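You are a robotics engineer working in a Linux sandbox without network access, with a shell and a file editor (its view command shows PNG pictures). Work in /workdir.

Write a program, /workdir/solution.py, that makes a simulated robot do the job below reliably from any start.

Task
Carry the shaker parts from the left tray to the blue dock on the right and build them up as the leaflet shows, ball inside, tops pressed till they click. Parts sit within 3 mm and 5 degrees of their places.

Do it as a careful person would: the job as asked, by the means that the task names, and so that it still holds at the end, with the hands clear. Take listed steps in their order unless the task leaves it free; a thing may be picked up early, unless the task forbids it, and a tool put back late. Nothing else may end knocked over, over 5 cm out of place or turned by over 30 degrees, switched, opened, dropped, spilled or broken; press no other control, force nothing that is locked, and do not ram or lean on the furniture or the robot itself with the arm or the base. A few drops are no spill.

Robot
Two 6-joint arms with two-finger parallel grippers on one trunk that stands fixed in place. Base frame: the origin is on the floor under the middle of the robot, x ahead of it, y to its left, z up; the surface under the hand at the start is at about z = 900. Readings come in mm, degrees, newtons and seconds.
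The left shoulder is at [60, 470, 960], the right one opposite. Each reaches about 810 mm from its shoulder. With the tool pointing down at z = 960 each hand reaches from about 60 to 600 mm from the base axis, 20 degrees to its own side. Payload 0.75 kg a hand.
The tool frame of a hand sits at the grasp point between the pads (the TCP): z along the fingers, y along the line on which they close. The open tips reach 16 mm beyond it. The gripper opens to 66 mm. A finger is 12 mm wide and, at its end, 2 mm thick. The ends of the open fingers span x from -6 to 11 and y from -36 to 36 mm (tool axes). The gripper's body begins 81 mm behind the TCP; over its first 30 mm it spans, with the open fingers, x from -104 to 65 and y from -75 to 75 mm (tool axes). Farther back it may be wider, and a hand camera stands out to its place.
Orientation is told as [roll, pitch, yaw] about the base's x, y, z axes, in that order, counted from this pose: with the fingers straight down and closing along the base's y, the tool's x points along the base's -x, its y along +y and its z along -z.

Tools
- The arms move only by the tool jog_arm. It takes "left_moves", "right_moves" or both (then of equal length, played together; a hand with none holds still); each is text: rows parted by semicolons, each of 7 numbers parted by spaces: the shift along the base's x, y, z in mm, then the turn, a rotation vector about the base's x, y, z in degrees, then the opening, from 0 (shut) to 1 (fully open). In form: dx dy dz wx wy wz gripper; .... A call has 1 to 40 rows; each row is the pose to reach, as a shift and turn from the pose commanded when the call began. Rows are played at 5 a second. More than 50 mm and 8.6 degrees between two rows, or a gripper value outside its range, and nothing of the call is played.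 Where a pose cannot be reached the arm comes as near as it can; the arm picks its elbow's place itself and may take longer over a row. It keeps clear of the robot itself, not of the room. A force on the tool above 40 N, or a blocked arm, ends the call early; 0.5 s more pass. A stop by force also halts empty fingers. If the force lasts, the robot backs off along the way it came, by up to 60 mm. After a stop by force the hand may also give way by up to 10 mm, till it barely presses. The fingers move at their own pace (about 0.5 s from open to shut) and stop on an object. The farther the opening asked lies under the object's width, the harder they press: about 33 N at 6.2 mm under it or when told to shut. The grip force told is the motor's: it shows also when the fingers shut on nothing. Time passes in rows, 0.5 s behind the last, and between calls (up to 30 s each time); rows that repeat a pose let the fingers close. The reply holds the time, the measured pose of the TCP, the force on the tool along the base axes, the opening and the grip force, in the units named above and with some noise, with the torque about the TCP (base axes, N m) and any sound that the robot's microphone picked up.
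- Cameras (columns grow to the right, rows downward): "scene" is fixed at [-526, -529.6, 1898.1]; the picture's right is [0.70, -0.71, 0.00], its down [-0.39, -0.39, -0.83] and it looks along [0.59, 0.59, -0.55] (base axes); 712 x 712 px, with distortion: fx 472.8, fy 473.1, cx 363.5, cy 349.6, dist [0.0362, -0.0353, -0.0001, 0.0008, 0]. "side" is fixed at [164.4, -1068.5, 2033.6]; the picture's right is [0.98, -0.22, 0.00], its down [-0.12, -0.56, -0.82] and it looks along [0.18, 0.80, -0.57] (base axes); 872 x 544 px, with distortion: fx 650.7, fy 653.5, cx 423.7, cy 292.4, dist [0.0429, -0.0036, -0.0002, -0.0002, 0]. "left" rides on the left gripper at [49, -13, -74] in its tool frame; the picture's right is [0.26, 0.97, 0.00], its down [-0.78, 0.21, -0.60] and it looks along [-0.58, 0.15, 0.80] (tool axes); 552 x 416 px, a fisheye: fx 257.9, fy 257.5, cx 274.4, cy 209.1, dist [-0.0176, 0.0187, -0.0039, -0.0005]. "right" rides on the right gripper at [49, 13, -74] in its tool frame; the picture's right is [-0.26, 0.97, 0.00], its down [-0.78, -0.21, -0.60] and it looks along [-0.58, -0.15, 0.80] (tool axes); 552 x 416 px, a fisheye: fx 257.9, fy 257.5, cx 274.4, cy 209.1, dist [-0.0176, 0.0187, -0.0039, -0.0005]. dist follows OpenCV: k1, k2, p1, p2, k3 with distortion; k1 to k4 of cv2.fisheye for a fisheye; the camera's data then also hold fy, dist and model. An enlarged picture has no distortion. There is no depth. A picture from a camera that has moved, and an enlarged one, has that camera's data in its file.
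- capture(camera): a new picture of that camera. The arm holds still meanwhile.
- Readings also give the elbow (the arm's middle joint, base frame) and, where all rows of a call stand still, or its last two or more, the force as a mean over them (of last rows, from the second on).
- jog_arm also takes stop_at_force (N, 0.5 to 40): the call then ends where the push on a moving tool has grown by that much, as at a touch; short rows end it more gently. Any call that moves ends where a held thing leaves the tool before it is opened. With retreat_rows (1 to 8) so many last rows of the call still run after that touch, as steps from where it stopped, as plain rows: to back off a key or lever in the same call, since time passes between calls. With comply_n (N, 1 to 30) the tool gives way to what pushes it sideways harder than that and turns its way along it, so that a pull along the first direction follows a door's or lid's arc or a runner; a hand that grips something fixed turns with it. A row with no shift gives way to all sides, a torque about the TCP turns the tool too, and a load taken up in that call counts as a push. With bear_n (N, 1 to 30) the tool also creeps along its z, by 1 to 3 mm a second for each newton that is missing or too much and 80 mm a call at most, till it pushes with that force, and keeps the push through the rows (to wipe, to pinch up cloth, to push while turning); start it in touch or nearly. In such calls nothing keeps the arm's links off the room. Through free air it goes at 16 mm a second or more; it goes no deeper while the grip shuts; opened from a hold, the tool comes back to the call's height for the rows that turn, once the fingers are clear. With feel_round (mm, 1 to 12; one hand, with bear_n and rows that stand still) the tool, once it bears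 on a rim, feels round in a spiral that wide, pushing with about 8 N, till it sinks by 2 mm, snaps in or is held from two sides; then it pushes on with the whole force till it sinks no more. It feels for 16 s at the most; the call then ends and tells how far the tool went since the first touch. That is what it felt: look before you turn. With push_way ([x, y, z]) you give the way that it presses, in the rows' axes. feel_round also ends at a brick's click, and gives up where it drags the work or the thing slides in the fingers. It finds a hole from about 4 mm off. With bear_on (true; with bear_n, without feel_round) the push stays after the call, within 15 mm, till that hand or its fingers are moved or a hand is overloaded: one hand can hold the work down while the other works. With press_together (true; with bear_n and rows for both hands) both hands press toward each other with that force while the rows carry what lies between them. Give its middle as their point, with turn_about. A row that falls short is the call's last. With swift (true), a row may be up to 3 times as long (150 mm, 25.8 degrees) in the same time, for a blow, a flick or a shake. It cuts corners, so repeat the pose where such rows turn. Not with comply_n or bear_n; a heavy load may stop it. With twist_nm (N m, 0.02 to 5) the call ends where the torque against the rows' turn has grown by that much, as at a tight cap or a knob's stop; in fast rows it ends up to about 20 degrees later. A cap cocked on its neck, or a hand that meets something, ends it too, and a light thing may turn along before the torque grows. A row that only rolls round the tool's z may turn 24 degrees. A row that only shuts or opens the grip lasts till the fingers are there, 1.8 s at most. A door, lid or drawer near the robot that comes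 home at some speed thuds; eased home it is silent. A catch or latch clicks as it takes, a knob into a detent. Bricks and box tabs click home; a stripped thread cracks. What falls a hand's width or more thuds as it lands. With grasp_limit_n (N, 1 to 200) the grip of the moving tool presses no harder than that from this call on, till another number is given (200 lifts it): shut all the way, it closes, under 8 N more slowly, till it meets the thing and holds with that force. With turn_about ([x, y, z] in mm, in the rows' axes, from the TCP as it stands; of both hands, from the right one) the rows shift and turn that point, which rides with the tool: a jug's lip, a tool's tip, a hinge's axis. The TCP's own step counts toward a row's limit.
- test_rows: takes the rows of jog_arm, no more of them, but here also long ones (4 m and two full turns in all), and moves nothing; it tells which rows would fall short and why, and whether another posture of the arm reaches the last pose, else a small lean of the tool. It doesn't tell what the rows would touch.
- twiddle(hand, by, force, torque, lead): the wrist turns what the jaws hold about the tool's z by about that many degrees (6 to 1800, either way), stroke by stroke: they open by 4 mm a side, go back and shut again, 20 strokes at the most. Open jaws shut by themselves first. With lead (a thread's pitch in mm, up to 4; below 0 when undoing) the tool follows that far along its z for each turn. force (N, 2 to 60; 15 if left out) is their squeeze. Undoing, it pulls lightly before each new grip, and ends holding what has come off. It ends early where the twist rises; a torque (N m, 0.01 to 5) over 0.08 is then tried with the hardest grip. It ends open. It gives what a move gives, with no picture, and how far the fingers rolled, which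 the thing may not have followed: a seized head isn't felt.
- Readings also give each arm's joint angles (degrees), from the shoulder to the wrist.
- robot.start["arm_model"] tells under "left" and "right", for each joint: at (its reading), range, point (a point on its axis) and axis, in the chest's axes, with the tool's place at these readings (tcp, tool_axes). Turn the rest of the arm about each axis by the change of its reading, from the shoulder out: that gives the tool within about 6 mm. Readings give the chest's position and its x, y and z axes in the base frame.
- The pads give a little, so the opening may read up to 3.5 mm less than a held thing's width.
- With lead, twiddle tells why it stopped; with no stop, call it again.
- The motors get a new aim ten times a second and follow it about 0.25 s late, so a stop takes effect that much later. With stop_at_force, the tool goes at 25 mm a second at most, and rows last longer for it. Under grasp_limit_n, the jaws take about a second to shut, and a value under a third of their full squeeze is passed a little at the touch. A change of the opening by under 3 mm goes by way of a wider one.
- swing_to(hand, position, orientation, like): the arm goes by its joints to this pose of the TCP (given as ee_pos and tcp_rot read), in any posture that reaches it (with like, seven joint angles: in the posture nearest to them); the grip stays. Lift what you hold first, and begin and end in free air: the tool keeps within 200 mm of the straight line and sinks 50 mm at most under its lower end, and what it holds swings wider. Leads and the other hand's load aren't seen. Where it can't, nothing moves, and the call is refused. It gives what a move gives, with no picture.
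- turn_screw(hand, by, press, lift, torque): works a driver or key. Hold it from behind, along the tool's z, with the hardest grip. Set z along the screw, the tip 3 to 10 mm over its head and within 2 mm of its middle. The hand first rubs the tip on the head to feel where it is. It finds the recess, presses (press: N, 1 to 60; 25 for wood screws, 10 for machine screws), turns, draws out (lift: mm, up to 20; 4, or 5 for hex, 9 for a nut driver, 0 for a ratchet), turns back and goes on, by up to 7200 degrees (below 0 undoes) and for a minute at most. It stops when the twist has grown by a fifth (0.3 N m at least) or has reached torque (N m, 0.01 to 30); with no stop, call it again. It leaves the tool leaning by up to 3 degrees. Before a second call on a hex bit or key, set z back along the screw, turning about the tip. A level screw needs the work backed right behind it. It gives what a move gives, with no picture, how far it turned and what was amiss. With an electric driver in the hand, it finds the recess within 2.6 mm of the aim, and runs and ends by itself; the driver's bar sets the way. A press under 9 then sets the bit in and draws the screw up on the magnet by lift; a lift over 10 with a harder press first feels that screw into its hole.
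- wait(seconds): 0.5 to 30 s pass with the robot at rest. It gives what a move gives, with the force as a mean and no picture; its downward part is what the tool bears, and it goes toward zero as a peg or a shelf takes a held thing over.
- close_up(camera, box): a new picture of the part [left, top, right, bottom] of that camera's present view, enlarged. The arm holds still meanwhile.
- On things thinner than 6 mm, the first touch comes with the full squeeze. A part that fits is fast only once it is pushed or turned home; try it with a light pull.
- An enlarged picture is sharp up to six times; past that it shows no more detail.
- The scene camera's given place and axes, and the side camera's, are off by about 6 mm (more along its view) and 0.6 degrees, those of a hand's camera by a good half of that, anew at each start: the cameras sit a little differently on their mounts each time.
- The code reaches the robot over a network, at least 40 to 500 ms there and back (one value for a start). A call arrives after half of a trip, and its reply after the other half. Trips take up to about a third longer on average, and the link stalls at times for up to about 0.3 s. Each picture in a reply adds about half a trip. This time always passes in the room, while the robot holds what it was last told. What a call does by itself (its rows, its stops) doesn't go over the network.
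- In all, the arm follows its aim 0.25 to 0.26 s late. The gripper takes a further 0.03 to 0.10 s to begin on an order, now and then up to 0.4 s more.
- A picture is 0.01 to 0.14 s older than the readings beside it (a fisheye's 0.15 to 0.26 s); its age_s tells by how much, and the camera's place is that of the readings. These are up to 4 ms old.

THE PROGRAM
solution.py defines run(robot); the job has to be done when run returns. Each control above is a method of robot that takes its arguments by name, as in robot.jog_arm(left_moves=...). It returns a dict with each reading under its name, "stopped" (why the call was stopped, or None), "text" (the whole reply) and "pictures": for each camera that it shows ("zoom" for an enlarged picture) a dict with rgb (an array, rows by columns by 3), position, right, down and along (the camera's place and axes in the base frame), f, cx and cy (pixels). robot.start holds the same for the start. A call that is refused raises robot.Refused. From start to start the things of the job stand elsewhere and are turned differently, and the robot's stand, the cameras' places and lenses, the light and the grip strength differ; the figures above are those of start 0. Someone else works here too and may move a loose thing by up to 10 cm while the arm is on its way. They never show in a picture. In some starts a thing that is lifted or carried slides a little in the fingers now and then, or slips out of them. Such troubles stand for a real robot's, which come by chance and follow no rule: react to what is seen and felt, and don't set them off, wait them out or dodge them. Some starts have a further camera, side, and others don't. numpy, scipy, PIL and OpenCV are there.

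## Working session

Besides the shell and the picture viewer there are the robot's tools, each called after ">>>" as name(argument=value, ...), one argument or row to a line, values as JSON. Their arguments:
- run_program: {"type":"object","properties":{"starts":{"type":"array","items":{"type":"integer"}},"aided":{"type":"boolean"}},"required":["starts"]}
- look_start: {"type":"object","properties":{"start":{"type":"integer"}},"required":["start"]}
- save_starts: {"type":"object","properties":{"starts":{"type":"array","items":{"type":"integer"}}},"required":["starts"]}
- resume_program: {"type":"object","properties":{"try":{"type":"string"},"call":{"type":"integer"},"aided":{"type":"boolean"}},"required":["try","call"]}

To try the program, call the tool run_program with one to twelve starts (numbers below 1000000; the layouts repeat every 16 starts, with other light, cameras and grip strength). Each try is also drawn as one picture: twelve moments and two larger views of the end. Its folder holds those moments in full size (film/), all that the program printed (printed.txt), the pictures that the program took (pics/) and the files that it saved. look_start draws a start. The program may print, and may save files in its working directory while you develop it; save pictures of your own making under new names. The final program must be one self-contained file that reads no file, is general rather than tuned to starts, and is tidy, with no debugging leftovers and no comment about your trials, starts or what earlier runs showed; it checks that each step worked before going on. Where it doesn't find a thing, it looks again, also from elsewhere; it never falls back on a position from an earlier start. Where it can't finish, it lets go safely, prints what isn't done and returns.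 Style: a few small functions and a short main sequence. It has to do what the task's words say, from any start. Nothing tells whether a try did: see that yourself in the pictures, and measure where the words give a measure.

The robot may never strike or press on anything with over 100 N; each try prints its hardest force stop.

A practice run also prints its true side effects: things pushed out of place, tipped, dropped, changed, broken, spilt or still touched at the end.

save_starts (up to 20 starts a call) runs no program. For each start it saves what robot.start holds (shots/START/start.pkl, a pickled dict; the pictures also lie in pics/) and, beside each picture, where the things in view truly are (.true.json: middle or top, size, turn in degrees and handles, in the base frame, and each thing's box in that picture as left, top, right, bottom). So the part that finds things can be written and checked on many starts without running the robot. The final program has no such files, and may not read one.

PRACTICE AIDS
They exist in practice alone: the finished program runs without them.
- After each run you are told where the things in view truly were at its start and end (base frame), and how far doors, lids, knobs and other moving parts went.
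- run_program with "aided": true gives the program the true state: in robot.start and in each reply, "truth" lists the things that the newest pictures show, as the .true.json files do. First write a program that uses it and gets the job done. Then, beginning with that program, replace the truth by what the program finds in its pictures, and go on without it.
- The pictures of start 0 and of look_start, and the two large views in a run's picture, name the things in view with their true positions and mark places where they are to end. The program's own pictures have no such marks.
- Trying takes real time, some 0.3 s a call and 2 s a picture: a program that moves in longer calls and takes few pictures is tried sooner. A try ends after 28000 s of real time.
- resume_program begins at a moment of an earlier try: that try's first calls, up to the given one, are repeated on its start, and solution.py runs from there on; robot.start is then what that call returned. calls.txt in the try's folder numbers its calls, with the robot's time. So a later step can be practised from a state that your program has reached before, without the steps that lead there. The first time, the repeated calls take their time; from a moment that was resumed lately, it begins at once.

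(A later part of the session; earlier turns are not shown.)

```bash
cd /workdir && cat runs/017_start3/out.txt | sed -E 's/ +/ /g; s/array//g' | cut -c1-170
```

```text
[4] calibrated [ 371.02 -471.49 -0.08 343.76 177.74 0.73]
[10] #1 l scan/find cup 0.19 d [ 0.33 0.01 0.06 -0.01 -0.02] at [264.9 117.8 948.1] lean 0.0
[11] #2 l scan/find strainer 0.74 d [ 0.89 -0.13 0.05 -0.11 0.01] at [290.5 87.7 929.8] lean 0.1 ([288.0, 87.0, 930.0], 0)
[12] #3 l scan/find jigger 0.97 d [ 0.02 -0.5 -0.01 0.05 -0.07] at [434.6 -7.8 935.6] lean 0.1 ([431.0, -7.0, 935.0], 0)
[13] #4 l scan/find cap 0.84 d [ 0.21 1.39 -0.15 -0.02 -0.03] at [364.8 66.6 915.4] lean 0.0 ([362.0, 66.0, 915.0], 0)
[14] #5 l scan/find ball 0.30 d [ 3.34 -0.12 0.14 0. 0.01] at [388. 222.6 920.1] lean 0.0 ([361.0, 292.0, 920.0], 0)
[14] scan ((([297.12, 97.74, 900. ]), 0, 30), ['strainer', 'jigger', 'cap'], 0)
[18] #7 l scan/find tin 0.68 d [-1. -0.02 -0.13 -0.07 -0.08] at [255.2 372.8 952.7] lean 0.1 ([252.0, 371.0, 953.0], 0)
[19] #8 l scan/find cup 0.21 d [ 0.76 -2.8 0.04 0.03 -0. ] at [264.5 289.9 948. ] lean 0.0
[20] #9 l scan/find cap 0.38 d [-0.37 -0.22 0. 0.02 0. ] at [363.4 295. 915.6] lean 0.0 ([362.0, 66.0, 915.0], 0)
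[21] #10 l scan/find ball 0.68 d [ 0.86 0.62 -0.11 -0. 0. ] at [364.6 293.4 919.9] lean 0.0 ([361.0, 292.0, 920.0], 0)
[21] scan ((([293.76, 257.74, 900. ]), 0, 30), ['strainer', 'jigger', 'cap', 'tin', 'ball'], 0)
[26] #12 l scan/find cup 0.68 d [ 1.35 -1.25 -0.09 0.05 0.02] at [354.1 411.4 943.9] lean 0.1
[27] #13 l scan/find cup 0.65 d [ 0.37 0.72 0.06 -0.06 0.03] at [313.1 511. 944.1] lean 0.1
[28] #14 l scan/find cup 0.63 d [ 1.9 1.43 0.18 0.03 -0.06] at [424.6 501.6 944.2] lean 0.1
[29] #15 l scan/find cap 0.34 d [-1.45 1.4 -0.06 0.01 0.01] at [361.3 296.6 915.5] lean 0.0 ([362.0, 66.0, 915.0], 0)
[29] scan ((([255.26, 372.72, 899.87]),), ['strainer', 'jigger', 'cap', 'tin', 'ball'], 3)
[33] #17 l scan/fetch tin 0.48 d [ 1.52 -0.99 0.04 0. -0.07] at [269.8 99. 956.8] lean 0.1 ([252.0, 371.0, 953.0], 0)
[34] #18 l scan/fetch cup 0.45 d [ 5.81 1.35 -0.05 -0.04 0.05] at [284.2 96.4 948. ] lean 0.1
[35] #19 l scan/fetch strainer 0.29 d [-0.4 1.13 0.05 -0.02 0.01] at [350.4 76.1 929.8] lean 0.0 ([288.0, 87.0, 930.0], 0)
[35] scan ((([350.8, 10. , 900. ]),), ['jigger', 'cap', 'tin', 'ball'], 4)
[40] #21 l scan/fetch jigger 0.30 d [-0.76 -1.9 0.1 0.01 -0.02] at [332.3 104.5 939.7] lean 0.0 ([431.0, -7.0, 935.0], 0)
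[41] #22 l scan/fetch cap 0.47 d [-1.89 1.98 -0.11 -0.02 -0.01] at [361.1 295.9 915.4] lean 0.0 ([362.0, 66.0, 915.0], 0)
[41] scan ((([303.03, 191.36, 899.93]),), ['jigger', 'cap', 'tin', 'ball'], 4)
[41] free_spot [308.32 -50. 900. ]
[44] #23 l pick/fetch tin 0.91 d [-0.2 -0.98 0.68 -0.13 0.08] at [255.1 371.9 953.3] lean 0.2 ([252.0, 371.0, 953.0], 0)
[49] #24 l pick/fetch tin 0.91 d [ 0.04 -0.33 0.39 -0.04 0.01] at [255.1 371.6 953.7] lean 0.2 ([252.0, 371.0, 953.0], 0)
[54] #25 l pick/fetch tin 0.88 d [ 0.15 0. -0.11 0.06 -0.02] at [255.2 371.6 953.6] lean 0.2 ([252.0, 371.0, 953.0], 0)
[58] #26 l check_hold/pick tin 0.92 d [ 0.24 0.47 -0.11 -0.17 -0.44] at [253.9 371.4 983.3] lean 1.0 ([252.0, 371.0, 983.0], 1)
[58] pick ('left', 'tin', 'tilt 15 width 53.8')
[64] #27 l check_hold/lower tin 0.91 d [-0.18 -0.27 -0.14 0.04 0.08] at [308.1 -49.4 958.7] lean 1.3 ([306.0, -50.0, 959.0], 1)
[80] #28 l check_hold/lower tin 0.89 d [ 0.31 -0.85 0.17 -0.02 -0.02] at [308.9 -51. 953.2] lean 0.5 ([307.0, -51.0, 953.0], 1)
[80] lower (True, ([ 0.72, -1.48, 0.41]), 0.5)
[85] #29 l set_down/fetch tin 0.83 d [ 0.52 -1.4 0.22 0.04 0.05] at [308.9 -51.4 953. ] lean 0.1 ([307.0, -52.0, 953.0], 0)
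[90] #30 r pick/fetch tin 0.78 d [ 0.07 -2.13 0.04 0.08 0.07] at [309. -53.6 953.1] lean 0.2 ([307.0, -52.0, 953.0], 0)
[94] #31 r pick/fetch tin 0.82 d [-0.15 -0.11 0.24 0.08 0.1 ] at [309. -53.8 953.3] lean 0.3 ([307.0, -52.0, 953.0], 0)
[99] #32 r pick/fetch tin 0.80 d [-0.44 -0.21 0.74 -0.08 0.03] at [308.6 -53.9 954. ] lean 0.3 ([307.0, -52.0, 953.0], 0)
[103] #33 r check_hold/pick tin 0.87 d [-0.87 0.62 1.4 0.53 -0.13] at [306.9 -53.9 985. ] lean 0.9 ([306.0, -52.0, 983.0], 1)
[103] pick ('right', 'tin', 'tilt 0 width 53.6')
[108] #34 r check_hold/build_in tin 0.92 d [ 0.35 0.28 -0.17 0.05 -0.06] at [ 407.7 -437.3 1021.6] lean 0.5 ([407.0, -436.0, 1020.0], 0)
[111] #35 r build_in/install shaker seat 0.99 d [-0.3 0.04 0.84 -0.14 -0.12] at [ 370.7 -439.4 928.8] lean 0.2
[114] #36 r check_hold/lower tin 0.86 d [-0.31 0.15 -0.16 -0.03 0.16] at [ 370.5 -439.9 1011.1] lean 0.4 ([371.0, -439.0, 1010.0], 0)
[149] #37 r check_hold/lower tin 0.78 d [-1.86 0.94 -0.85 0.42 1.73] at [ 372.7 -438.9 969. ] lean 1.1 ([371.0, -438.0, 969.0], 0)
[149] lower (True, ([ 2.82, 1.23, -0.61]), 15.3)
[157] #38 r verify/install tin 0.90 d [-0.19 -0.23 0.74 0.14 0.51] at [ 370.9 -439.7 970.4] lean 0.4 ([371.0, -438.0, 969.0], 0)
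[157] install ('tin', 186.1)
[163] #40 l scan/find cup 0.38 d [ 3.01 -2.22 0.05 -0.01 0.02] at [267.6 291.1 948. ] lean 0.0
[164] #41 l scan/find cup 0.64 d [ 1.4 -0.42 -0.07 -0.03 0.02] at [463.5 410.5 943.9] lean 0.0
[165] #42 l scan/find jigger 0.27 d [ 0.97 3.29 0.08 -0.03 0.02] at [335.6 306.7 939.7] lean 0.0 ([431.0, -7.0, 935.0], 0)
[166] #43 l scan/find cap 0.37 d [-0.33 0.77 0.04 0.01 -0.01] at [364.3 294.1 915.6] lean 0.0 ([362.0, 66.0, 915.0], 0)
[167] #44 l scan/find cap 0.43 d [-0.23 0.75 -0.02 0. 0.03] at [199.4 216.6 911.5] lean 0.0 ([362.0, 66.0, 915.0], 0)
[168] #45 l scan/find ball 0.84 d [-0.08 -0.54 -0.13 0. -0. ] at [364.5 292.8 919.9] lean 0.0 ([361.0, 292.0, 920.0], 0)
[168] scan ((([364.61, 293.36, 903.89]), 0, 30), ['jigger', 'cap', 'ball'], 5)
[172] #47 l scan/fetch strainer 0.26 d [ 1.84 0.99 0.06 -0.01 0.02] at [352.6 73.5 929.8] lean 0.0 ([288.0, 87.0, 930.0], 0)
[172] scan ((([350.8, 10. , 900. ]),), ['jigger', 'cap', 'ball'], 5)
[176] #49 l scan/fetch cup 0.37 d [ 0.74 -0.13 -0.04 0. -0.01] at [270.9 118.8 948. ] lean 0.0
[177] #50 l scan/fetch strainer 0.22 d [-0.29 0.49 0.04 -0. 0. ] at [349.9 84.4 929.8] lean 0.0 ([288.0, 87.0, 930.0], 0)
[177] scan ((([357.67, 151.41, 901.93]),), ['jigger', 'cap', 'ball'], 5)
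[177] free_spot [308.32 -50. 900. ]
[180] #51 l pick/fetch ball 0.92 d [-0.55 -0.87 0.4 0. -0. ] at [364. 291.9 920.3] lean 0.0 ([361.0, 292.0, 920.0], 0)
[185] #52 l pick/fetch ball 0.95 d [ 0.17 -0.31 0.04 0. 0. ] at [364.2 291.6 920.3] lean 0.0 ([361.0, 292.0, 920.0], 0)
[193] #53 l pick/fetch ball 0.95 d [-0.03 -0.05 0.31 0. -0. ] at [364.1 291.6 920.6] lean 0.0 ([361.0, 292.0, 920.0], 0)
[197] #54 l check_hold/pick ball 0.88 d [-0.37 -1.66 -1.2 0. -0. ] at [364.5 290.8 948.7] lean 0.3 ([361.0, 293.0, 949.0], 1)
[197] pick ('left', 'ball', 'tilt 10 width 30.4')
[204] #55 l check_hold/lower ball 0.85 d [ 0.4 -0.08 -1.89 0. 0. ] at [308.5 -48.8 922.7] lean 1.0 ([305.0, -48.0, 926.0], 1)
[220] #56 l check_hold/lower ball 0.79 d [-0.39 -0.12 0.06 0. -0. ] at [308.2 -50.6 914.5] lean 0.6 ([305.0, -50.0, 917.0], 1)
[220] lower (True, ([-0.05, -0.76, -1.47]), 0.9)
[225] #57 l set_down/fetch ball 0.94 d [-1.24 0.27 0.05 -0. -0. ] at [307.1 -49.7 916. ] lean 0.0 ([305.0, -49.0, 916.0], 1)
[231] #58 r pick/fetch ball 0.97 d [-0.68 -0.73 0.66 0. -0. ] at [306.4 -50.5 916.7] lean 0.0 ([305.0, -49.0, 916.0], 1)
[235] #59 r pick/fetch ball 0.96 d [ 0.09 0.16 0.47 -0. 0. ] at [306.5 -50.3 917.2] lean 0.0 ([305.0, -49.0, 916.0], 1)
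[240] #60 r pick/fetch ball 0.90 d [-0.17 0.04 0.09 -0. -0. ] at [306.3 -50.3 917.3] lean 0.0 ([305.0, -49.0, 916.0], 1)
[244] #61 r check_hold/pick ball 0.84 d [ 0.12 1.57 1.34 -0. 0. ] at [304.7 -50.6 936.2] lean 1.7 ([303.0, -50.0, 936.0], 3)
[244] pick ('right', 'ball', 'tilt 0 width 30.3')
[249] #62 r check_hold/build_in ball 0.96 d [ 0.14 0.41 0.78 -0. 0. ] at [ 407.3 -436.9 1067. ] lean 0.6 ([406.0, -435.0, 1067.0], 1)
[251] #63 r build_in/install tin 0.88 d [ 0.11 0.06 -0.6 -0. 0.12] at [ 371.1 -439.6 969.8] lean 0.5 ([371.0, -438.0, 969.0], 0)
[261] #64 r verify/install ball 0.00 d [0. 0. 0. 0. 0.] at [ 370.9 -439.6 937. ] lean 0.5 ([415.0, -449.0, 1064.0], 2)
[261] PRINT Trying again: the ball does not show where it was expected.
[271] #66 r scan/find strainer 0.22 d [ 3.65 4.19 0.08 -0.06 0.03] at [ 352.3 -502.5 941.8] lean 0.1 ([288.0, 87.0, 930.0], 0)
[272] #67 r scan/find jigger 0.32 d [ 1.37 -0.59 0.09 -0.01 -0.03] at [ 340. -502.3 951.7] lean 0.0 ([431.0, -7.0, 935.0], 0)
[273] #68 r scan/find cap 0.32 d [ 1.35 -1.71 0.07 0. 0. ] at [ 362.5 -513.4 927.6] lean 0.0 ([362.0, 66.0, 915.0], 0)
[274] #69 r scan/find cap 0.25 d [ 0.25 3.27 -0.02 0.01 -0.01] at [ 323.9 -533.5 927.5] lean 0.0 ([362.0, 66.0, 915.0], 0)
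[275] #70 r scan/find ball 0.47 d [ 2.4 1.53 0.04 -0. 0. ] at [ 366. -510.2 932. ] lean 0.0 ([249.0, -432.0, 1270.0], 16)
[276] #71 r scan/find ball 0.25 d [ 0.74 0.65 -0.03 -0. 0. ] at [ 324.4 -536.1 932. ] lean 0.0 ([249.0, -432.0, 1270.0], 16)
[276] scan ((([ 371.14, -439.23, 999.96]), 0, 30), ['jigger', 'cap'], 5)
[280] #73 r scan/find cup 0.33 d [3.81 1.18 0.05 0.01 0.01] at [ 367.5 -515.6 960.1] lean 0.0
[281] #74 r scan/find cup 0.35 d [-0.6 2.88 0.04 -0.04 -0.01] at [ 343. -451.3 960. ] lean 0.0
[282] #75 r scan/find strainer 0.19 d [-0.08 1. 0.02 -0.01 0.01] at [ 358.6 -513.2 941.8] lean 0.0 ([288.0, 87.0, 930.0], 0)
[283] #76 r scan/find jigger 0.41 d [ 0.86 0.95 0.01 -0. -0. ] at [ 352. -518.3 951.7] lean 0.0 ([431.0, -7.0, 935.0], 0)
[284] #77 r scan/find cap 0.35 d [ 1.4 3. 0.04 -0.01 0. ] at [ 367.5 -513.7 927.6] lean 0.0 ([362.0, 66.0, 915.0], 0)
[285] #78 r scan/find cap 0.44 d [ 1.21 1.14 -0.14 0.04 -0.03] at [ 329.8 -540.6 927.4] lean 0.1 ([362.0, 66.0, 915.0], 0)
[286] #79 r scan/find cap 0.25 d [ 4.46 -1.18 -0.04 0.01 0.02] at [ 330.6 -410.4 927.5] lean 0.0 ([362.0, 66.0, 915.0], 0)
[287] #80 r scan/find ball 0.34 d [-1.02 1.73 -0. -0. -0. ] at [ 365.1 -515. 932. ] lean 0.0 ([317.0, -480.0, 1161.0], 76)
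[288] #81 r scan/find ball 0.30 d [-0.15 -0.63 -0.03 0. -0. ] at [ 328.5 -407.4 932. ] lean 0.0 ([317.0, -480.0, 1161.0], 76)
[289] #82 r scan/find ball 0.33 d [ 0.04 2.45 0.04 -0. 0. ] at [ 208.7 -419.3 916. ] lean 0.0 ([317.0, -480.0, 1161.0], 75)
[290] #83 r scan/find ball 0.23 d [ 0.03 -0.21 -0.02 0. 0. ] at [ 326.2 -539.4 932. ] lean 0.0 ([317.0, -480.0, 1161.0], 75)
[290] scan ((([ 371.14, -439.23, 999.96]), 45, 25), ['jigger', 'cap'], 5)
[294] #85 r scan/find cap 0.29 d [ 0.33 -0.25 0.07 -0. -0.03] at [ 204. -464.5 911.6] lean 0.0 ([362.0, 66.0, 915.0], 0)
[295] #86 r scan/find cap 0.30 d [-2.17 1.28 0.01 -0. -0.02] at [ 204. -490.5 911.6] lean 0.0 ([362.0, 66.0, 915.0], 0)
[296] #87 r scan/find cap 0.32 d [-0.43 -1.17 0.04 -0.01 0.01] at [ 395.7 -392.9 927.6] lean 0.0 ([362.0, 66.0, 915.0], 0)
[297] #88 r scan/find cap 0.36 d [ 5.11 -0.73 0.2 -0. 0.04] at [ 331.3 -532.5 927.8] lean 0.0 ([362.0, 66.0, 915.0], 0)
[298] #89 r scan/find ball 0.18 d [ 0.39 0.11 -0. -0. 0. ] at [ 206.5 -496.6 916. ] lean 0.0 ([283.0, -345.0, 1169.0], 70)
[299] #90 r scan/find ball 0.44 d [ 1.88 -0.81 0.16 0. 0. ] at [ 543. -357.5 916.2] lean 0.0 ([283.0, -345.0, 1169.0], 70)
[300] #91 r scan/find ball 0.24 d [-0.01 -0.59 0.03 0. -0. ] at [ 396.1 -399.8 932. ] lean 0.0 ([283.0, -345.0, 1169.0], 70)
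[300] scan ((([ 371.14, -439.23, 999.96]), -45, 35), ['jigger', 'cap'], 5)
[304] #93 r scan/find cup 0.12 d [ 0.4 -0.13 -0.02 0. 0.02] at [ 217.7 -412.4 944. ] lean 0.0
[305] #94 r scan/find cup 0.35 d [ 2.13 0.34 -0. 0.06 -0.01] at [ 366.9 -514.5 960. ] lean 0.1
[306] #95 r scan/find cup 0.18 d [-0.22 1.67 0.01 -0.02 -0.01] at [ 294.5 -378.1 944. ] lean 0.0
[307] #96 r scan/find jigger 0.31 d [ 1.66 -0.41 0.14 0.01 0.02] at [ 326.4 -492.7 951.8] lean 0.0 ([431.0, -7.0, 935.0], 0)
[308] #97 r scan/find cap 0.40 d [ 1.8 -2.22 0.05 0. -0. ] at [ 359.1 -512. 927.6] lean 0.0 ([362.0, 66.0, 915.0], 0)
[309] #98 r scan/find ball 0.43 d [ 1.73 1.31 0.05 -0. 0. ] at [ 361.5 -508.4 932.1] lean 0.0 ([229.0, -393.0, 1097.0], 71)
[309] scan ((([ 317.27, -382.26, 900. ]), 0, 30), ['jigger', 'cap'], 5)
[313] #100 r scan/find cap 0.22 d [-0.31 -0.47 0.01 0. -0.01] at [ 173.2 -625.2 911.6] lean 0.0 ([362.0, 66.0, 915.0], 0)
[313] scan ((([ 321.02, -542.26, 900. ]), 0, 30), ['jigger', 'cap'], 5)
[317] #102 r scan/find jigger 0.41 d [-2.04 -0.05 -0.04 -0.01 -0.01] at [ 352.7 -487.3 951.6] lean 0.0 ([431.0, -7.0, 935.0], 0)
[318] #103 r scan/find cap 0.34 d [ 0.06 1.12 -0. -0. 0. ] at [ 367.3 -508.6 927.5] lean 0.0 ([362.0, 66.0, 915.0], 0)
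[319] #104 r scan/find cap 0.45 d [0.72 0.96 0.02 0.03 0. ] at [ 395.5 -403.8 927.6] lean 0.0 ([362.0, 66.0, 915.0], 0)
[320] #105 r scan/find ball 0.46 d [ 0.31 0.15 -0. -0. 0. ] at [ 367.6 -509.6 932. ] lean 0.0 ([375.0, -385.0, 1088.0], 71)
[320] scan ((([ 477.27, -382.26, 900. ]), 0, 30), ['jigger', 'cap'], 5)
[324] #107 r scan/find cup 0.38 d [ 3.05 -1.6 -0.04 0.02 0.02] at [ 369.1 -511.4 960. ] lean 0.0
[325] #108 r scan/find cup 0.27 d [ 0.67 -0.46 0.09 -0.01 0.02] at [ 449.2 -535.2 944.1] lean 0.0
[326] #109 r scan/find strainer 0.25 d [ 0.27 1.32 0.04 -0. 0.01] at [ 363.8 -508.4 941.8] lean 0.0 ([288.0, 87.0, 930.0], 0)
[327] #110 r scan/find jigger 0.50 d [-1.45 0.38 -0.22 -0. 0. ] at [ 357.1 -509.4 951.4] lean 0.0 ([431.0, -7.0, 935.0], 0)
[328] #111 r scan/find cap 0.39 d [ 0.59 3.97 -0.01 -0.01 0. ] at [ 369.1 -510.8 927.5] lean 0.0 ([362.0, 66.0, 915.0], 0)
[329] #112 r scan/find cap 0.15 d [0.6 2.69 0.01 0.01 0.01] at [ 441.6 -529.6 911.6] lean 0.0 ([362.0, 66.0, 915.0], 0)
[330] #113 r scan/find ball 0.36 d [ 0.84 3.35 0.01 -0.01 0. ] at [ 369.4 -511.4 932. ] lean 0.0 ([385.0, -510.0, 1086.0], 71)
[330] scan ((([ 481.02, -542.26, 900. ]), 0, 30), ['jigger', 'cap'], 5)
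[334] #115 r scan/find ball 0.29 d [-0.11 2.26 -0.02 -0. -0. ] at [ 327.9 -230. 916. ] lean 0.0 ([225.0, -280.0, 1087.0], 71)
[334] scan ((([ 310.55, -222.26, 900. ]), 0, 30), ['jigger', 'cap'], 5)
[338] #117 r scan/find ball 0.34 d [-0.12 -1.28 -0. 0. -0. ] at [ 545.4 -358.5 916. ] lean 0.0 ([376.0, -259.0, 1086.0], 71)
[338] scan ((([ 470.55, -222.26, 900. ]), 0, 30), ['jigger', 'cap'], 5)
[342] #119 r scan/find cap 0.21 d [ 0.31 0.63 -0. -0. -0.01] at [239.1 8.4 911.5] lean 0.0 ([362.0, 66.0, 915.0], 0)
[343] #120 r scan/find cap 0.30 d [-0.42 -0.68 -0.02 0. 0.01] at [205.9 -32.9 911.5] lean 0.0 ([362.0, 66.0, 915.0], 0)
[344] #121 r scan/find ball 0.26 d [-1.21 1.02 0.05 -0. -0. ] at [295.1 -36.2 916.1] lean 0.0 ([234.0, -137.0, 1086.0], 77)
[344] scan ((([303.84, -62.26, 900. ]), 0, 30), ['jigger', 'cap'], 5)
[348] #123 r scan/find ball 0.26 d [ 0.22 0. 0. -0. 0. ] at [ 619.1 -162.3 916. ] lean 0.0 ([379.0, -120.0, 1084.0], 72)
[349] #124 r scan/find ball 0.37 d [-0.62 -0.64 -0.04 0. -0. ] at [420.7 49.6 920. ] lean 0.0 ([379.0, -120.0, 1084.0], 72)
[349] scan ((([463.84, -62.26, 900. ]), 0, 30), ['jigger', 'cap'], 5)
[355] #126 l scan/find cup 0.18 d [-0.18 -0.09 -0.01 -0.01 0.03] at [264.5 117.7 948. ] lean 0.0
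[356] #127 l scan/find ball 0.31 d [ 3.37 0.16 0.12 -0. 0.01] at [388. 222.9 920.1] lean 0.0 ([242.0, -431.0, 1114.0], 78)
[356] scan ((([297.12, 97.74, 900. ]), 0, 30), ['jigger', 'cap'], 5)
[360] #129 l scan/find strainer 0.23 d [-0.21 -0.45 0.04 -0.01 -0. ] at [359.4 77.3 929.8] lean 0.0 ([288.0, 87.0, 930.0], 0)
[361] #130 l scan/find ball 0.28 d [ 1.44 2.22 0. -0. 0. ] at [391.1 225. 920. ] lean 0.0 ([241.0, -431.0, 1114.0], 78)
[362] #131 l scan/find ball 0.40 d [-0.8 0.6 -0.07 -0. -0. ] at [556.3 108.3 915.9] lean 0.0 ([241.0, -431.0, 1114.0], 78)
[362] scan ((([457.12, 97.74, 900. ]), 0, 30), ['jigger', 'cap'], 5)
[366] #133 l scan/find cup 0.24 d [ 0.67 -2.71 0.04 -0. -0. ] at [264.4 290. 948. ] lean 0.0
[367] #134 l scan/find ball 0.26 d [ 3.52 -1.79 0.2 0. 0.01] at [387.3 226. 920.2] lean 0.0 ([240.0, -431.0, 1114.0], 79)
[367] scan ((([293.76, 257.74, 900. ]), 0, 30), ['jigger', 'cap'], 5)
[371] #136 l scan/find cap 0.20 d [-0.78 -2.55 0.05 -0. 0.01] at [555.5 112.7 911.6] lean 0.0 ([362.0, 66.0, 915.0], 0)
[372] #137 l scan/find ball 0.27 d [ 2.23 0.94 0.02 -0. 0. ] at [391. 228.7 920. ] lean 0.0 ([240.0, -432.0, 1114.0], 80)
[373] #138 l scan/find ball 0.46 d [ 1.33 -1.54 0.15 0. 0. ] at [555.1 116.2 916.2] lean 0.0 ([240.0, -432.0, 1114.0], 80)
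[374] #139 l scan/find ball 0.39 d [-0.41 0.21 -0.01 -0. -0. ] at [583.3 335.5 916. ] lean 0.0 ([240.0, -432.0, 1114.0], 80)
[374] scan ((([453.76, 257.74, 900. ]), 0, 30), ['jigger', 'cap'], 5)
[377] scan ((([293.76, 417.74, 900. ]), 0, 30), ['jigger', 'cap'], 5)
[381] #142 l scan/find cap 0.19 d [ 0.32 1. 0.06 -0. 0. ] at [546.6 526.2 911.6] lean 0.0 ([362.0, 66.0, 915.0], 0)
[382] #143 l scan/find ball 0.35 d [-2.93 -2.34 -0.18 0. -0. ] at [545.8 525.4 915.8] lean 0.0 ([239.0, -432.0, 1114.0], 80)
[383] #144 l scan/find ball 0.33 d [-0.33 -1.47 0. 0. -0. ] at [583.4 341.3 916. ] lean 0.0 ([239.0, -432.0, 1114.0], 80)
[383] scan ((([453.76, 417.74, 900. ]), 0, 30), ['jigger', 'cap'], 5)
[389] #146 r scan/find strainer 0.18 d [ 0.57 -2.26 -0.05 0. -0.01] at [ 347.8 -519.5 941.7] lean 0.0 ([288.0, 87.0, 930.0], 0)
[390] #147 r scan/find jigger 0.37 d [ 2.73 0.26 0.04 -0. -0.02] at [ 340. -514.5 951.7] lean 0.0 ([431.0, -7.0, 935.0], 0)
[391] #148 r scan/find jigger 0.27 d [ 1.77 0.39 0.03 -0. 0.01] at [ 341.5 -456.9 951.7] lean 0.0 ([431.0, -7.0, 935.0], 0)
[392] #149 r scan/find cap 0.30 d [-0.34 0.27 -0. -0. -0.01] at [ 359.4 -517. 927.5] lean 0.0 ([362.0, 66.0, 915.0], 0)
[393] #150 r scan/find cap 0.40 d [-1.42 2.94 0.14 -0. -0.03] at [ 205.8 -296.8 911.7] lean 0.0 ([362.0, 66.0, 915.0], 0)
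[394] #151 r scan/find cap 0.32 d [-1.3 -0.43 -0.05 0. -0.04] at [ 206. -272.7 911.5] lean 0.0 ([362.0, 66.0, 915.0], 0)
[395] #152 r scan/find cap 0.38 d [ 0.83 1.23 -0.06 -0.04 0.01] at [ 325.6 -538.5 927.5] lean 0.0 ([362.0, 66.0, 915.0], 0)
[396] #153 r scan/find cap 0.29 d [ 0.98 1.71 -0.01 -0. -0.03] at [ 205.7 -383. 911.5] lean 0.0 ([362.0, 66.0, 915.0], 0)
[397] #154 r scan/find cap 0.29 d [-1.51 2.93 0.07 -0. -0.03] at [ 205.8 -349.3 911.6] lean 0.0 ([362.0, 66.0, 915.0], 0)
[398] #155 r scan/find ball 0.45 d [ 0.93 -0.87 0.03 0. 0. ] at [ 363.2 -518.1 932. ] lean 0.0 ([262.0, -454.0, 1092.0], 80)
[399] #156 r scan/find ball 0.29 d [ 0.59 0.94 -0. -0. 0. ] at [ 325.4 -538.8 932. ] lean 0.0 ([262.0, -454.0, 1092.0], 80)
[399] scan ((([ 317.27, -382.26, 900. ]), 45, 25), ['jigger', 'cap'], 5)
[403] #158 r scan/find cup 0.19 d [ 0.98 0.77 0.01 -0.01 0. ] at [ 282. -549. 944.] lean 0.0
[404] #159 r scan/find cap 0.33 d [ 0.31 -0.12 0.03 -0. 0.01] at [ 326.3 -409.9 927.6] lean 0.0 ([362.0, 66.0, 915.0], 0)
[404] scan ((([ 321.02, -542.26, 900. ]), 45, 25), ['jigger', 'cap'], 5)
[408] #161 r scan/find cup 0.23 d [-0.21 1.74 0.02 -0.02 0.01] at [ 447.1 -395.5 944. ] lean 0.0
[408] scan ((([ 477.27, -382.26, 900. ]), 45, 25), ['jigger', 'cap'], 5)
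[412] #163 r scan/find cup 0.42 d [ 3.16 0.56 -0.01 0.02 -0. ] at [ 376.7 -536.7 960. ] lean 0.0
[413] #164 r scan/find strainer 0.33 d [-1.67 -1.16 -0.03 0.01 0.02] at [ 364.4 -528.4 941.7] lean 0.0 ([288.0, 87.0, 930.0], 0)
[414] #165 r scan/find jigger 0.42 d [-1.75 0.24 -0.06 -0.02 -0. ] at [ 364.3 -534.5 951.6] lean 0.0 ([431.0, -7.0, 935.0], 0)
[415] #166 r scan/find jigger 0.29 d [ 1.19 1.55 0.1 -0.02 0.01] at [ 364.7 -475.7 951.8] lean 0.0 ([431.0, -7.0, 935.0], 0)
[416] #167 r scan/find cap 0.40 d [-1.53 1.03 0.03 0. 0.01] at [ 367. -518.7 927.6] lean 0.0 ([362.0, 66.0, 915.0], 0)
[417] #168 r scan/find cap 0.27 d [-2.72 -0.66 0.08 0. 0. ] at [ 403.3 -545.4 927.6] lean 0.0 ([362.0, 66.0, 915.0], 0)
[418] #169 r scan/find ball 0.41 d [ 0.73 -0.14 0.02 0. 0. ] at [ 371.8 -522.4 932. ] lean 0.0 ([399.0, -580.0, 1092.0], 81)
[419] #170 r scan/find ball 0.23 d [ 0.51 -0.22 -0.01 0. 0. ] at [ 336.5 -550. 932. ] lean 0.0 ([399.0, -580.0, 1092.0], 81)
[419] scan ((([ 481.02, -542.26, 900. ]), 45, 25), ['jigger', 'cap'], 5)
[422] scan ((([ 310.55, -222.26, 900. ]), 45, 25), ['jigger', 'cap'], 5)
[426] #173 r scan/find ball 0.26 d [ 2.03 -0.75 0.05 0. 0. ] at [ 560.1 -363. 916. ] lean 0.0 ([430.0, -306.0, 1090.0], 82)
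[426] scan ((([ 470.55, -222.26, 900. ]), 45, 25), ['jigger', 'cap'], 5)
[430] #175 r scan/find ball 0.35 d [ 0.79 1.53 0.1 -0. 0. ] at [429.6 -18.2 916.1] lean 0.0 ([308.0, -153.0, 1088.0], 82)
[430] scan ((([303.84, -62.26, 900. ]), 45, 25), ['jigger', 'cap'], 5)
[434] #177 r scan/find ball 0.31 d [ 0.71 2.27 0.03 -0. 0. ] at [ 557. -132.5 916. ] lean 0.0 ([451.0, -147.0, 1042.0], 82)
[434] scan ((([463.84, -62.26, 900. ]), 45, 25), ['jigger', 'cap'], 5)
[437] PRINT Trying again: row 1 steps farther than a row can; nothing moved.
[440] PRINT Giving up: row 1 steps farther than a row can; nothing moved.
[443] real 685 cpu 97 pictures 178
```

```bash
cd /workdir && ls && ls src dev runs && wc -l src/*.py && cat src/a_geometry.py src/b_shapes.py
```

```text
dev
lay.py
mont.py
pics
runs
shots
solution.py
src
src_old
start0
v
dev:
CAL.pkl
KNOWN.pkl
X.pkl
an1.py
an2.py
base.py
build.sh
cal.py
cal1.pkl
cal2.py
caldata.py
caltest.py
cand.py
det.py
exp1.py
exp2.py
exp3.py
exp4.py
exp5.py
exp6.py
exp7.py
exp8.py
exp9.py
explib.py
fitlib.py
hooks.py
known.py
mk.py
obs.pkl
off.py
plantest.py
prof.py
sh.py
sub.py
t.py

runs:
002_start0
003_start0
004_start0
004_start1
004_start2
006_start0
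006_start1
007_start0
007_start1
008_start0
008_start1
009_start0
010_start1
010_start13
010_start2
010_start3
010_start5
010_start7
011_start1
011_start8
012_start10
012_start11
012_start14
012_start4
012_start6
013_start0
013_start5
014_start0
015_start0
016_start0
016_start1
016_start2
016_start7
017_start3

src:
a_geometry.py
b_shapes.py
c_vision.py
d_arm.py
e_calibration.py
f_scene.py
g_handling.py
h_job.py
   90 src/a_geometry.py
  139 src/b_shapes.py
  205 src/c_vision.py
  247 src/d_arm.py
   54 src/e_calibration.py
  206 src/f_scene.py
  126 src/g_handling.py
   97 src/h_job.py
 1164 total
"""Build the cocktail shaker in its dock.

Both arms first calibrate themselves on the tray and the dock with their hand cameras. Each part is
then found by its outline, set down between the arms by the left hand, and built in by the right.
Lengths are in mm, angles in degrees, poses are 4 x 4 matrices in the base frame.
"""
from dataclasses import dataclass
from functools import cached_property

import cv2
import numpy as np
from numpy.linalg import inv, norm
from scipy.optimize import least_squares
from scipy.spatial.transform import Rotation

COUNTER = 900.0
FULL_OPEN = 66.0
UP = np.array([0.0, 0.0, 1.0])


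class Trouble(Exception):
    """A step did not work."""


class Lost(Trouble):
    """Trying again would not help."""


# ---------------------------------------------------------------- poses

def frame(shift=(0, 0, 0), turn=(0, 0, 0)):
    """The pose (or poses) with this shift and this rotation vector."""
    shift, turn = np.broadcast_arrays(np.asarray(shift, float), np.radians(turn))
    pose = np.tile(np.eye(4), shift.shape[:-1] + (1, 1))
    pose[..., :3, :3] = Rotation.from_rotvec(turn.copy()).as_matrix()
    pose[..., :3, 3] = shift
    return pose


def gap(pose, origin):
    """Shift and rotation vector, along the base axes, that lead from origin to pose."""
    turn = Rotation.from_matrix(pose[..., :3, :3] @ np.swapaxes(origin[..., :3, :3], -1, -2))
    return np.concatenate([place(pose) - place(origin), turn.as_rotvec(degrees=True)], -1)


def moved(pose, step):
    """The pose after a shift and a turn about its own origin, both along the base axes."""
    step = np.asarray(step, float)
    return frame(place(pose) + step[..., :3], step[..., 3:]) @ frame(-place(pose)) @ pose


def between(start, end, count):
    return moved(start, np.outer(np.linspace(0, 1, count), gap(end, start)))


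def place(pose):
    return pose[..., :3, 3]


def raised(pose, height):
    return frame(UP * height) @ pose


def apply(pose, points):
    return points @ np.swapaxes(pose[..., :3, :3], -1, -2) + pose[..., None, :3, 3]


def unit(vectors):
    return vectors / (norm(vectors, axis=-1, keepdims=True) + 1e-12)


def bearing(vector):
    return np.degrees(np.arctan2(vector[..., 1], vector[..., 0]))


def lean(pose):
    """Angle between the pose's z axis and the vertical."""
    return np.degrees(np.arccos(np.clip(pose[..., 2, 2], -1, 1)))


def attitude(heading, tilt):
    """A tool that points down, leaning toward the heading by tilt, its jaws closing level."""
    return (frame(turn=np.multiply.outer(heading, UP))
            @ frame(turn=np.multiply.outer(180 - np.asarray(tilt), [0, 1, 0])))


def grid(*axes):
    return np.stack(np.meshgrid(*axes, indexing="ij"), -1).reshape(-1, len(axes)).astype(float)


# ---------------------------------------------------------------- shapes

def circle(radius, height, count):
    """Points and tangents of a level circle."""
    angle = np.arange(count) * 2 * np.pi / count
    out = np.c_[np.cos(angle), np.sin(angle), 0 * angle]
    return radius * out + height * UP, np.cross(UP, out)


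def segment(start, end, count):
    """Points and tangents of a straight edge, short of its corners."""
    points = start + np.outer(np.linspace(0.08, 0.92, count), end - start)
    return points, np.tile(unit(end - start), (count, 1))


def joined(curves):
    return [np.concatenate(column) for column in zip(*curves)]


class Lathe:
    """A round body: its profile as (radius, height) from the foot up, and its sharp rings."""

    def __init__(self, name, profile, rings=()):
        self.name = name
        self.radii, self.heights = np.array(profile, float).T
        self.radius, self.height = self.radii.max(), self.heights[-1]
        self.rings = [circle(r, z, 48) for r, z in rings]
        self.middle, self.size = frame(UP * self.height / 2), np.hypot(self.radius, self.height / 2)
        self.points = joined(circle(r, z, 10) for r, z in profile)[0]

    def radius_at(self, z):
        return np.interp(z, self.heights, self.radii)

    def distance(self, points):
        z = points[..., 2]
        beside = norm(points[..., :2], axis=-1) - self.radius_at(z)
        return np.maximum(beside, abs(z - self.height / 2) - self.height / 2)

    def hides(self, points, eye, margin=-0.3):
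        """Which of the points the body hides from the eye."""
        z = np.union1d(self.heights, np.linspace(0, self.height, 16))
        share = (z - points[:, 2:]) / (eye[2] - points[:, 2:] + 1e-6)
        crossing = points[:, None, :2] + share[..., None] * (eye[:2] - points[:, None, :2])
        inside = norm(crossing, axis=2) < self.radius_at(z) + margin
        return (inside & (share > 1e-4) & (share < 1)).any(1)

    def flanks(self, eye):
        """The lines along which the eye's rays graze the body."""
        z = np.linspace(0.02, 0.98, 25) * self.height
        r, slope = self.radius_at(z), (self.radius_at(z + 0.1) - self.radius_at(z - 0.1)) / 0.2
        cosine = (r + slope * (eye[2] - z)) / (norm(eye[:2]) + 1e-6)
        z, r, slope, cosine = (column[abs(cosine) < 1] for column in (z, r, slope, cosine))
        for side in (-1, 1):
            angle = np.arctan2(eye[1], eye[0]) + side * np.arccos(cosine)
            out = np.c_[np.cos(angle), np.sin(angle), 0 * angle]
            yield r[:, None] * out + z[:, None] * UP, unit(slope[:, None] * out + UP)

    def outline(self, eye):
        """Points and tangents of the edges that show from the eye, all in the body's frame."""
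        points, tangents = joined([*self.rings, *self.flanks(eye)])
        shown = ~self.hides(points, eye)
        return points[shown], tangents[shown]


class Ball(Lathe):
    def __init__(self, radius):
        angle = np.linspace(0, np.pi, 13)
        super().__init__("ball", radius * np.c_[np.sin(angle), 1 - np.cos(angle)])

    def outline(self, eye):
        centre = UP * self.radius
        depth = self.radius ** 2 / norm(eye - centre)
        points, tangents = circle(np.sqrt(self.radius ** 2 - depth ** 2), depth, 72)
        facing = aimed(centre, eye)
        return apply(facing, points), tangents @ facing[:3, :3].T


class Slab:
    """A dark rectangular plate with rounded edges, and the seats that stand on it."""

    def __init__(self, name, size, rounding, seats=()):
        self.name, self.rounding = name, rounding
        self.half, self.height = np.array(size[:2]) / 2, size[2]
        self.radius = norm(self.half)
        self.seats = {seat: frame((0, y, self.height)) for seat, y in seats}
        self.rings = [(apply(pose, points), tangents)
                      for seat, pose in self.seats.items() for points, tangents in seat.rings]

    def beyond(self, points):
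        """How far outside the plate's border the points lie."""
        return (abs(points[..., :2]) - self.half).max(-1)

    def far_sides(self, eye):
        for out in np.array([[1, 0, 0], [0, 1, 0], [-1, 0, 0], [0, -1, 0]]):
            reach, along = abs(out[:2]) @ self.half, np.cross(UP, out) * [*self.half, 0]
            if eye @ out < reach:
                core = (reach - self.rounding) * out + (self.height - self.rounding) * UP
                edge = core + self.rounding * unit(np.cross(along, eye - core))
                yield segment(edge - along, edge + along, 40)

    def outline(self, eye):
        return joined([*self.far_sides(eye), *self.rings])


class Fingertips:
    """The edges of the open fingers, as the hand's own camera sees them."""

    EDGES = np.array([[(-1.1, 0.25, 16), (-15.25, 4.05, -24)], [(-1.1, 0.25, 16), (8.4, 0.25, 16)],
                      [(8.4, 2.35, 16), (14.6, 14.75, -14)]]) + [0, FULL_OPEN / 2, 0]

    def outline(self, _):
        return joined(segment(*edge * [1, side, 1], 16) for edge in self.EDGES for side in (-1, 1))


def aimed(eye, target):
    """A pose at the eye whose z axis points at the target."""
    way = unit(target - eye)
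    return frame(eye) @ attitude(bearing(way), np.degrees(np.arccos(-way[2])))


TIN = Lathe("tin", [(22.5, 0), (28.6, 105.6)], [(21.7, 0.6), (28.1, 105.6)])
BALL = Ball(16)
STRAINER = Lathe("strainer", [(31.5, 0), (31.5, 14), (14.3, 37.3), (14, 49.5), (13.2, 51.5)],
                 [(31.5, 0), (31.5, 14), (14.4, 37.3), (13.2, 51.5)])
CAP = Lathe("cap", [(17, 0), (17, 20.7), (15.4, 23.1)], [(16.9, 0), (15.4, 23.1)])
JIGGER = Lathe("jigger", [(20, 0), (20, 4), (9.5, 38), (9.5, 42.5), (16, 62.7), (16, 71.3)],
               [(19.9, 0), (16, 71.3), (13.5, 71.3)])
CUP = Lathe("cup", [(24, 0), (33, 88)], [(24, 0), (33, 88)])
SHAKER_SEAT = Lathe("shaker seat", [(32, 0), (32, 24)], [(27, 24), (32, 24)])
JIGGER_SEAT = Lathe("jigger seat", [(26, 0), (26, 9)], [(22.25, 9), (26, 9)])
DOCK = Slab("dock", (100, 170, 16), 2.0, [(SHAKER_SEAT, 32), (JIGGER_SEAT, -45)])
TRAY = Slab("tray", (190, 270, 12), 1.0)
TRAY_FLOOR = 4.0
FINGERTIPS = Fingertips()
# The leaflet's steps: each part, what it goes onto, and how far above the foot of that.
STEPS = {TIN: (SHAKER_SEAT, 0), BALL: (TIN, 4), STRAINER: (TIN, 97.5), CAP: (STRAINER, 37.5),
         JIGGER: (JIGGER_SEAT, 0)}
```

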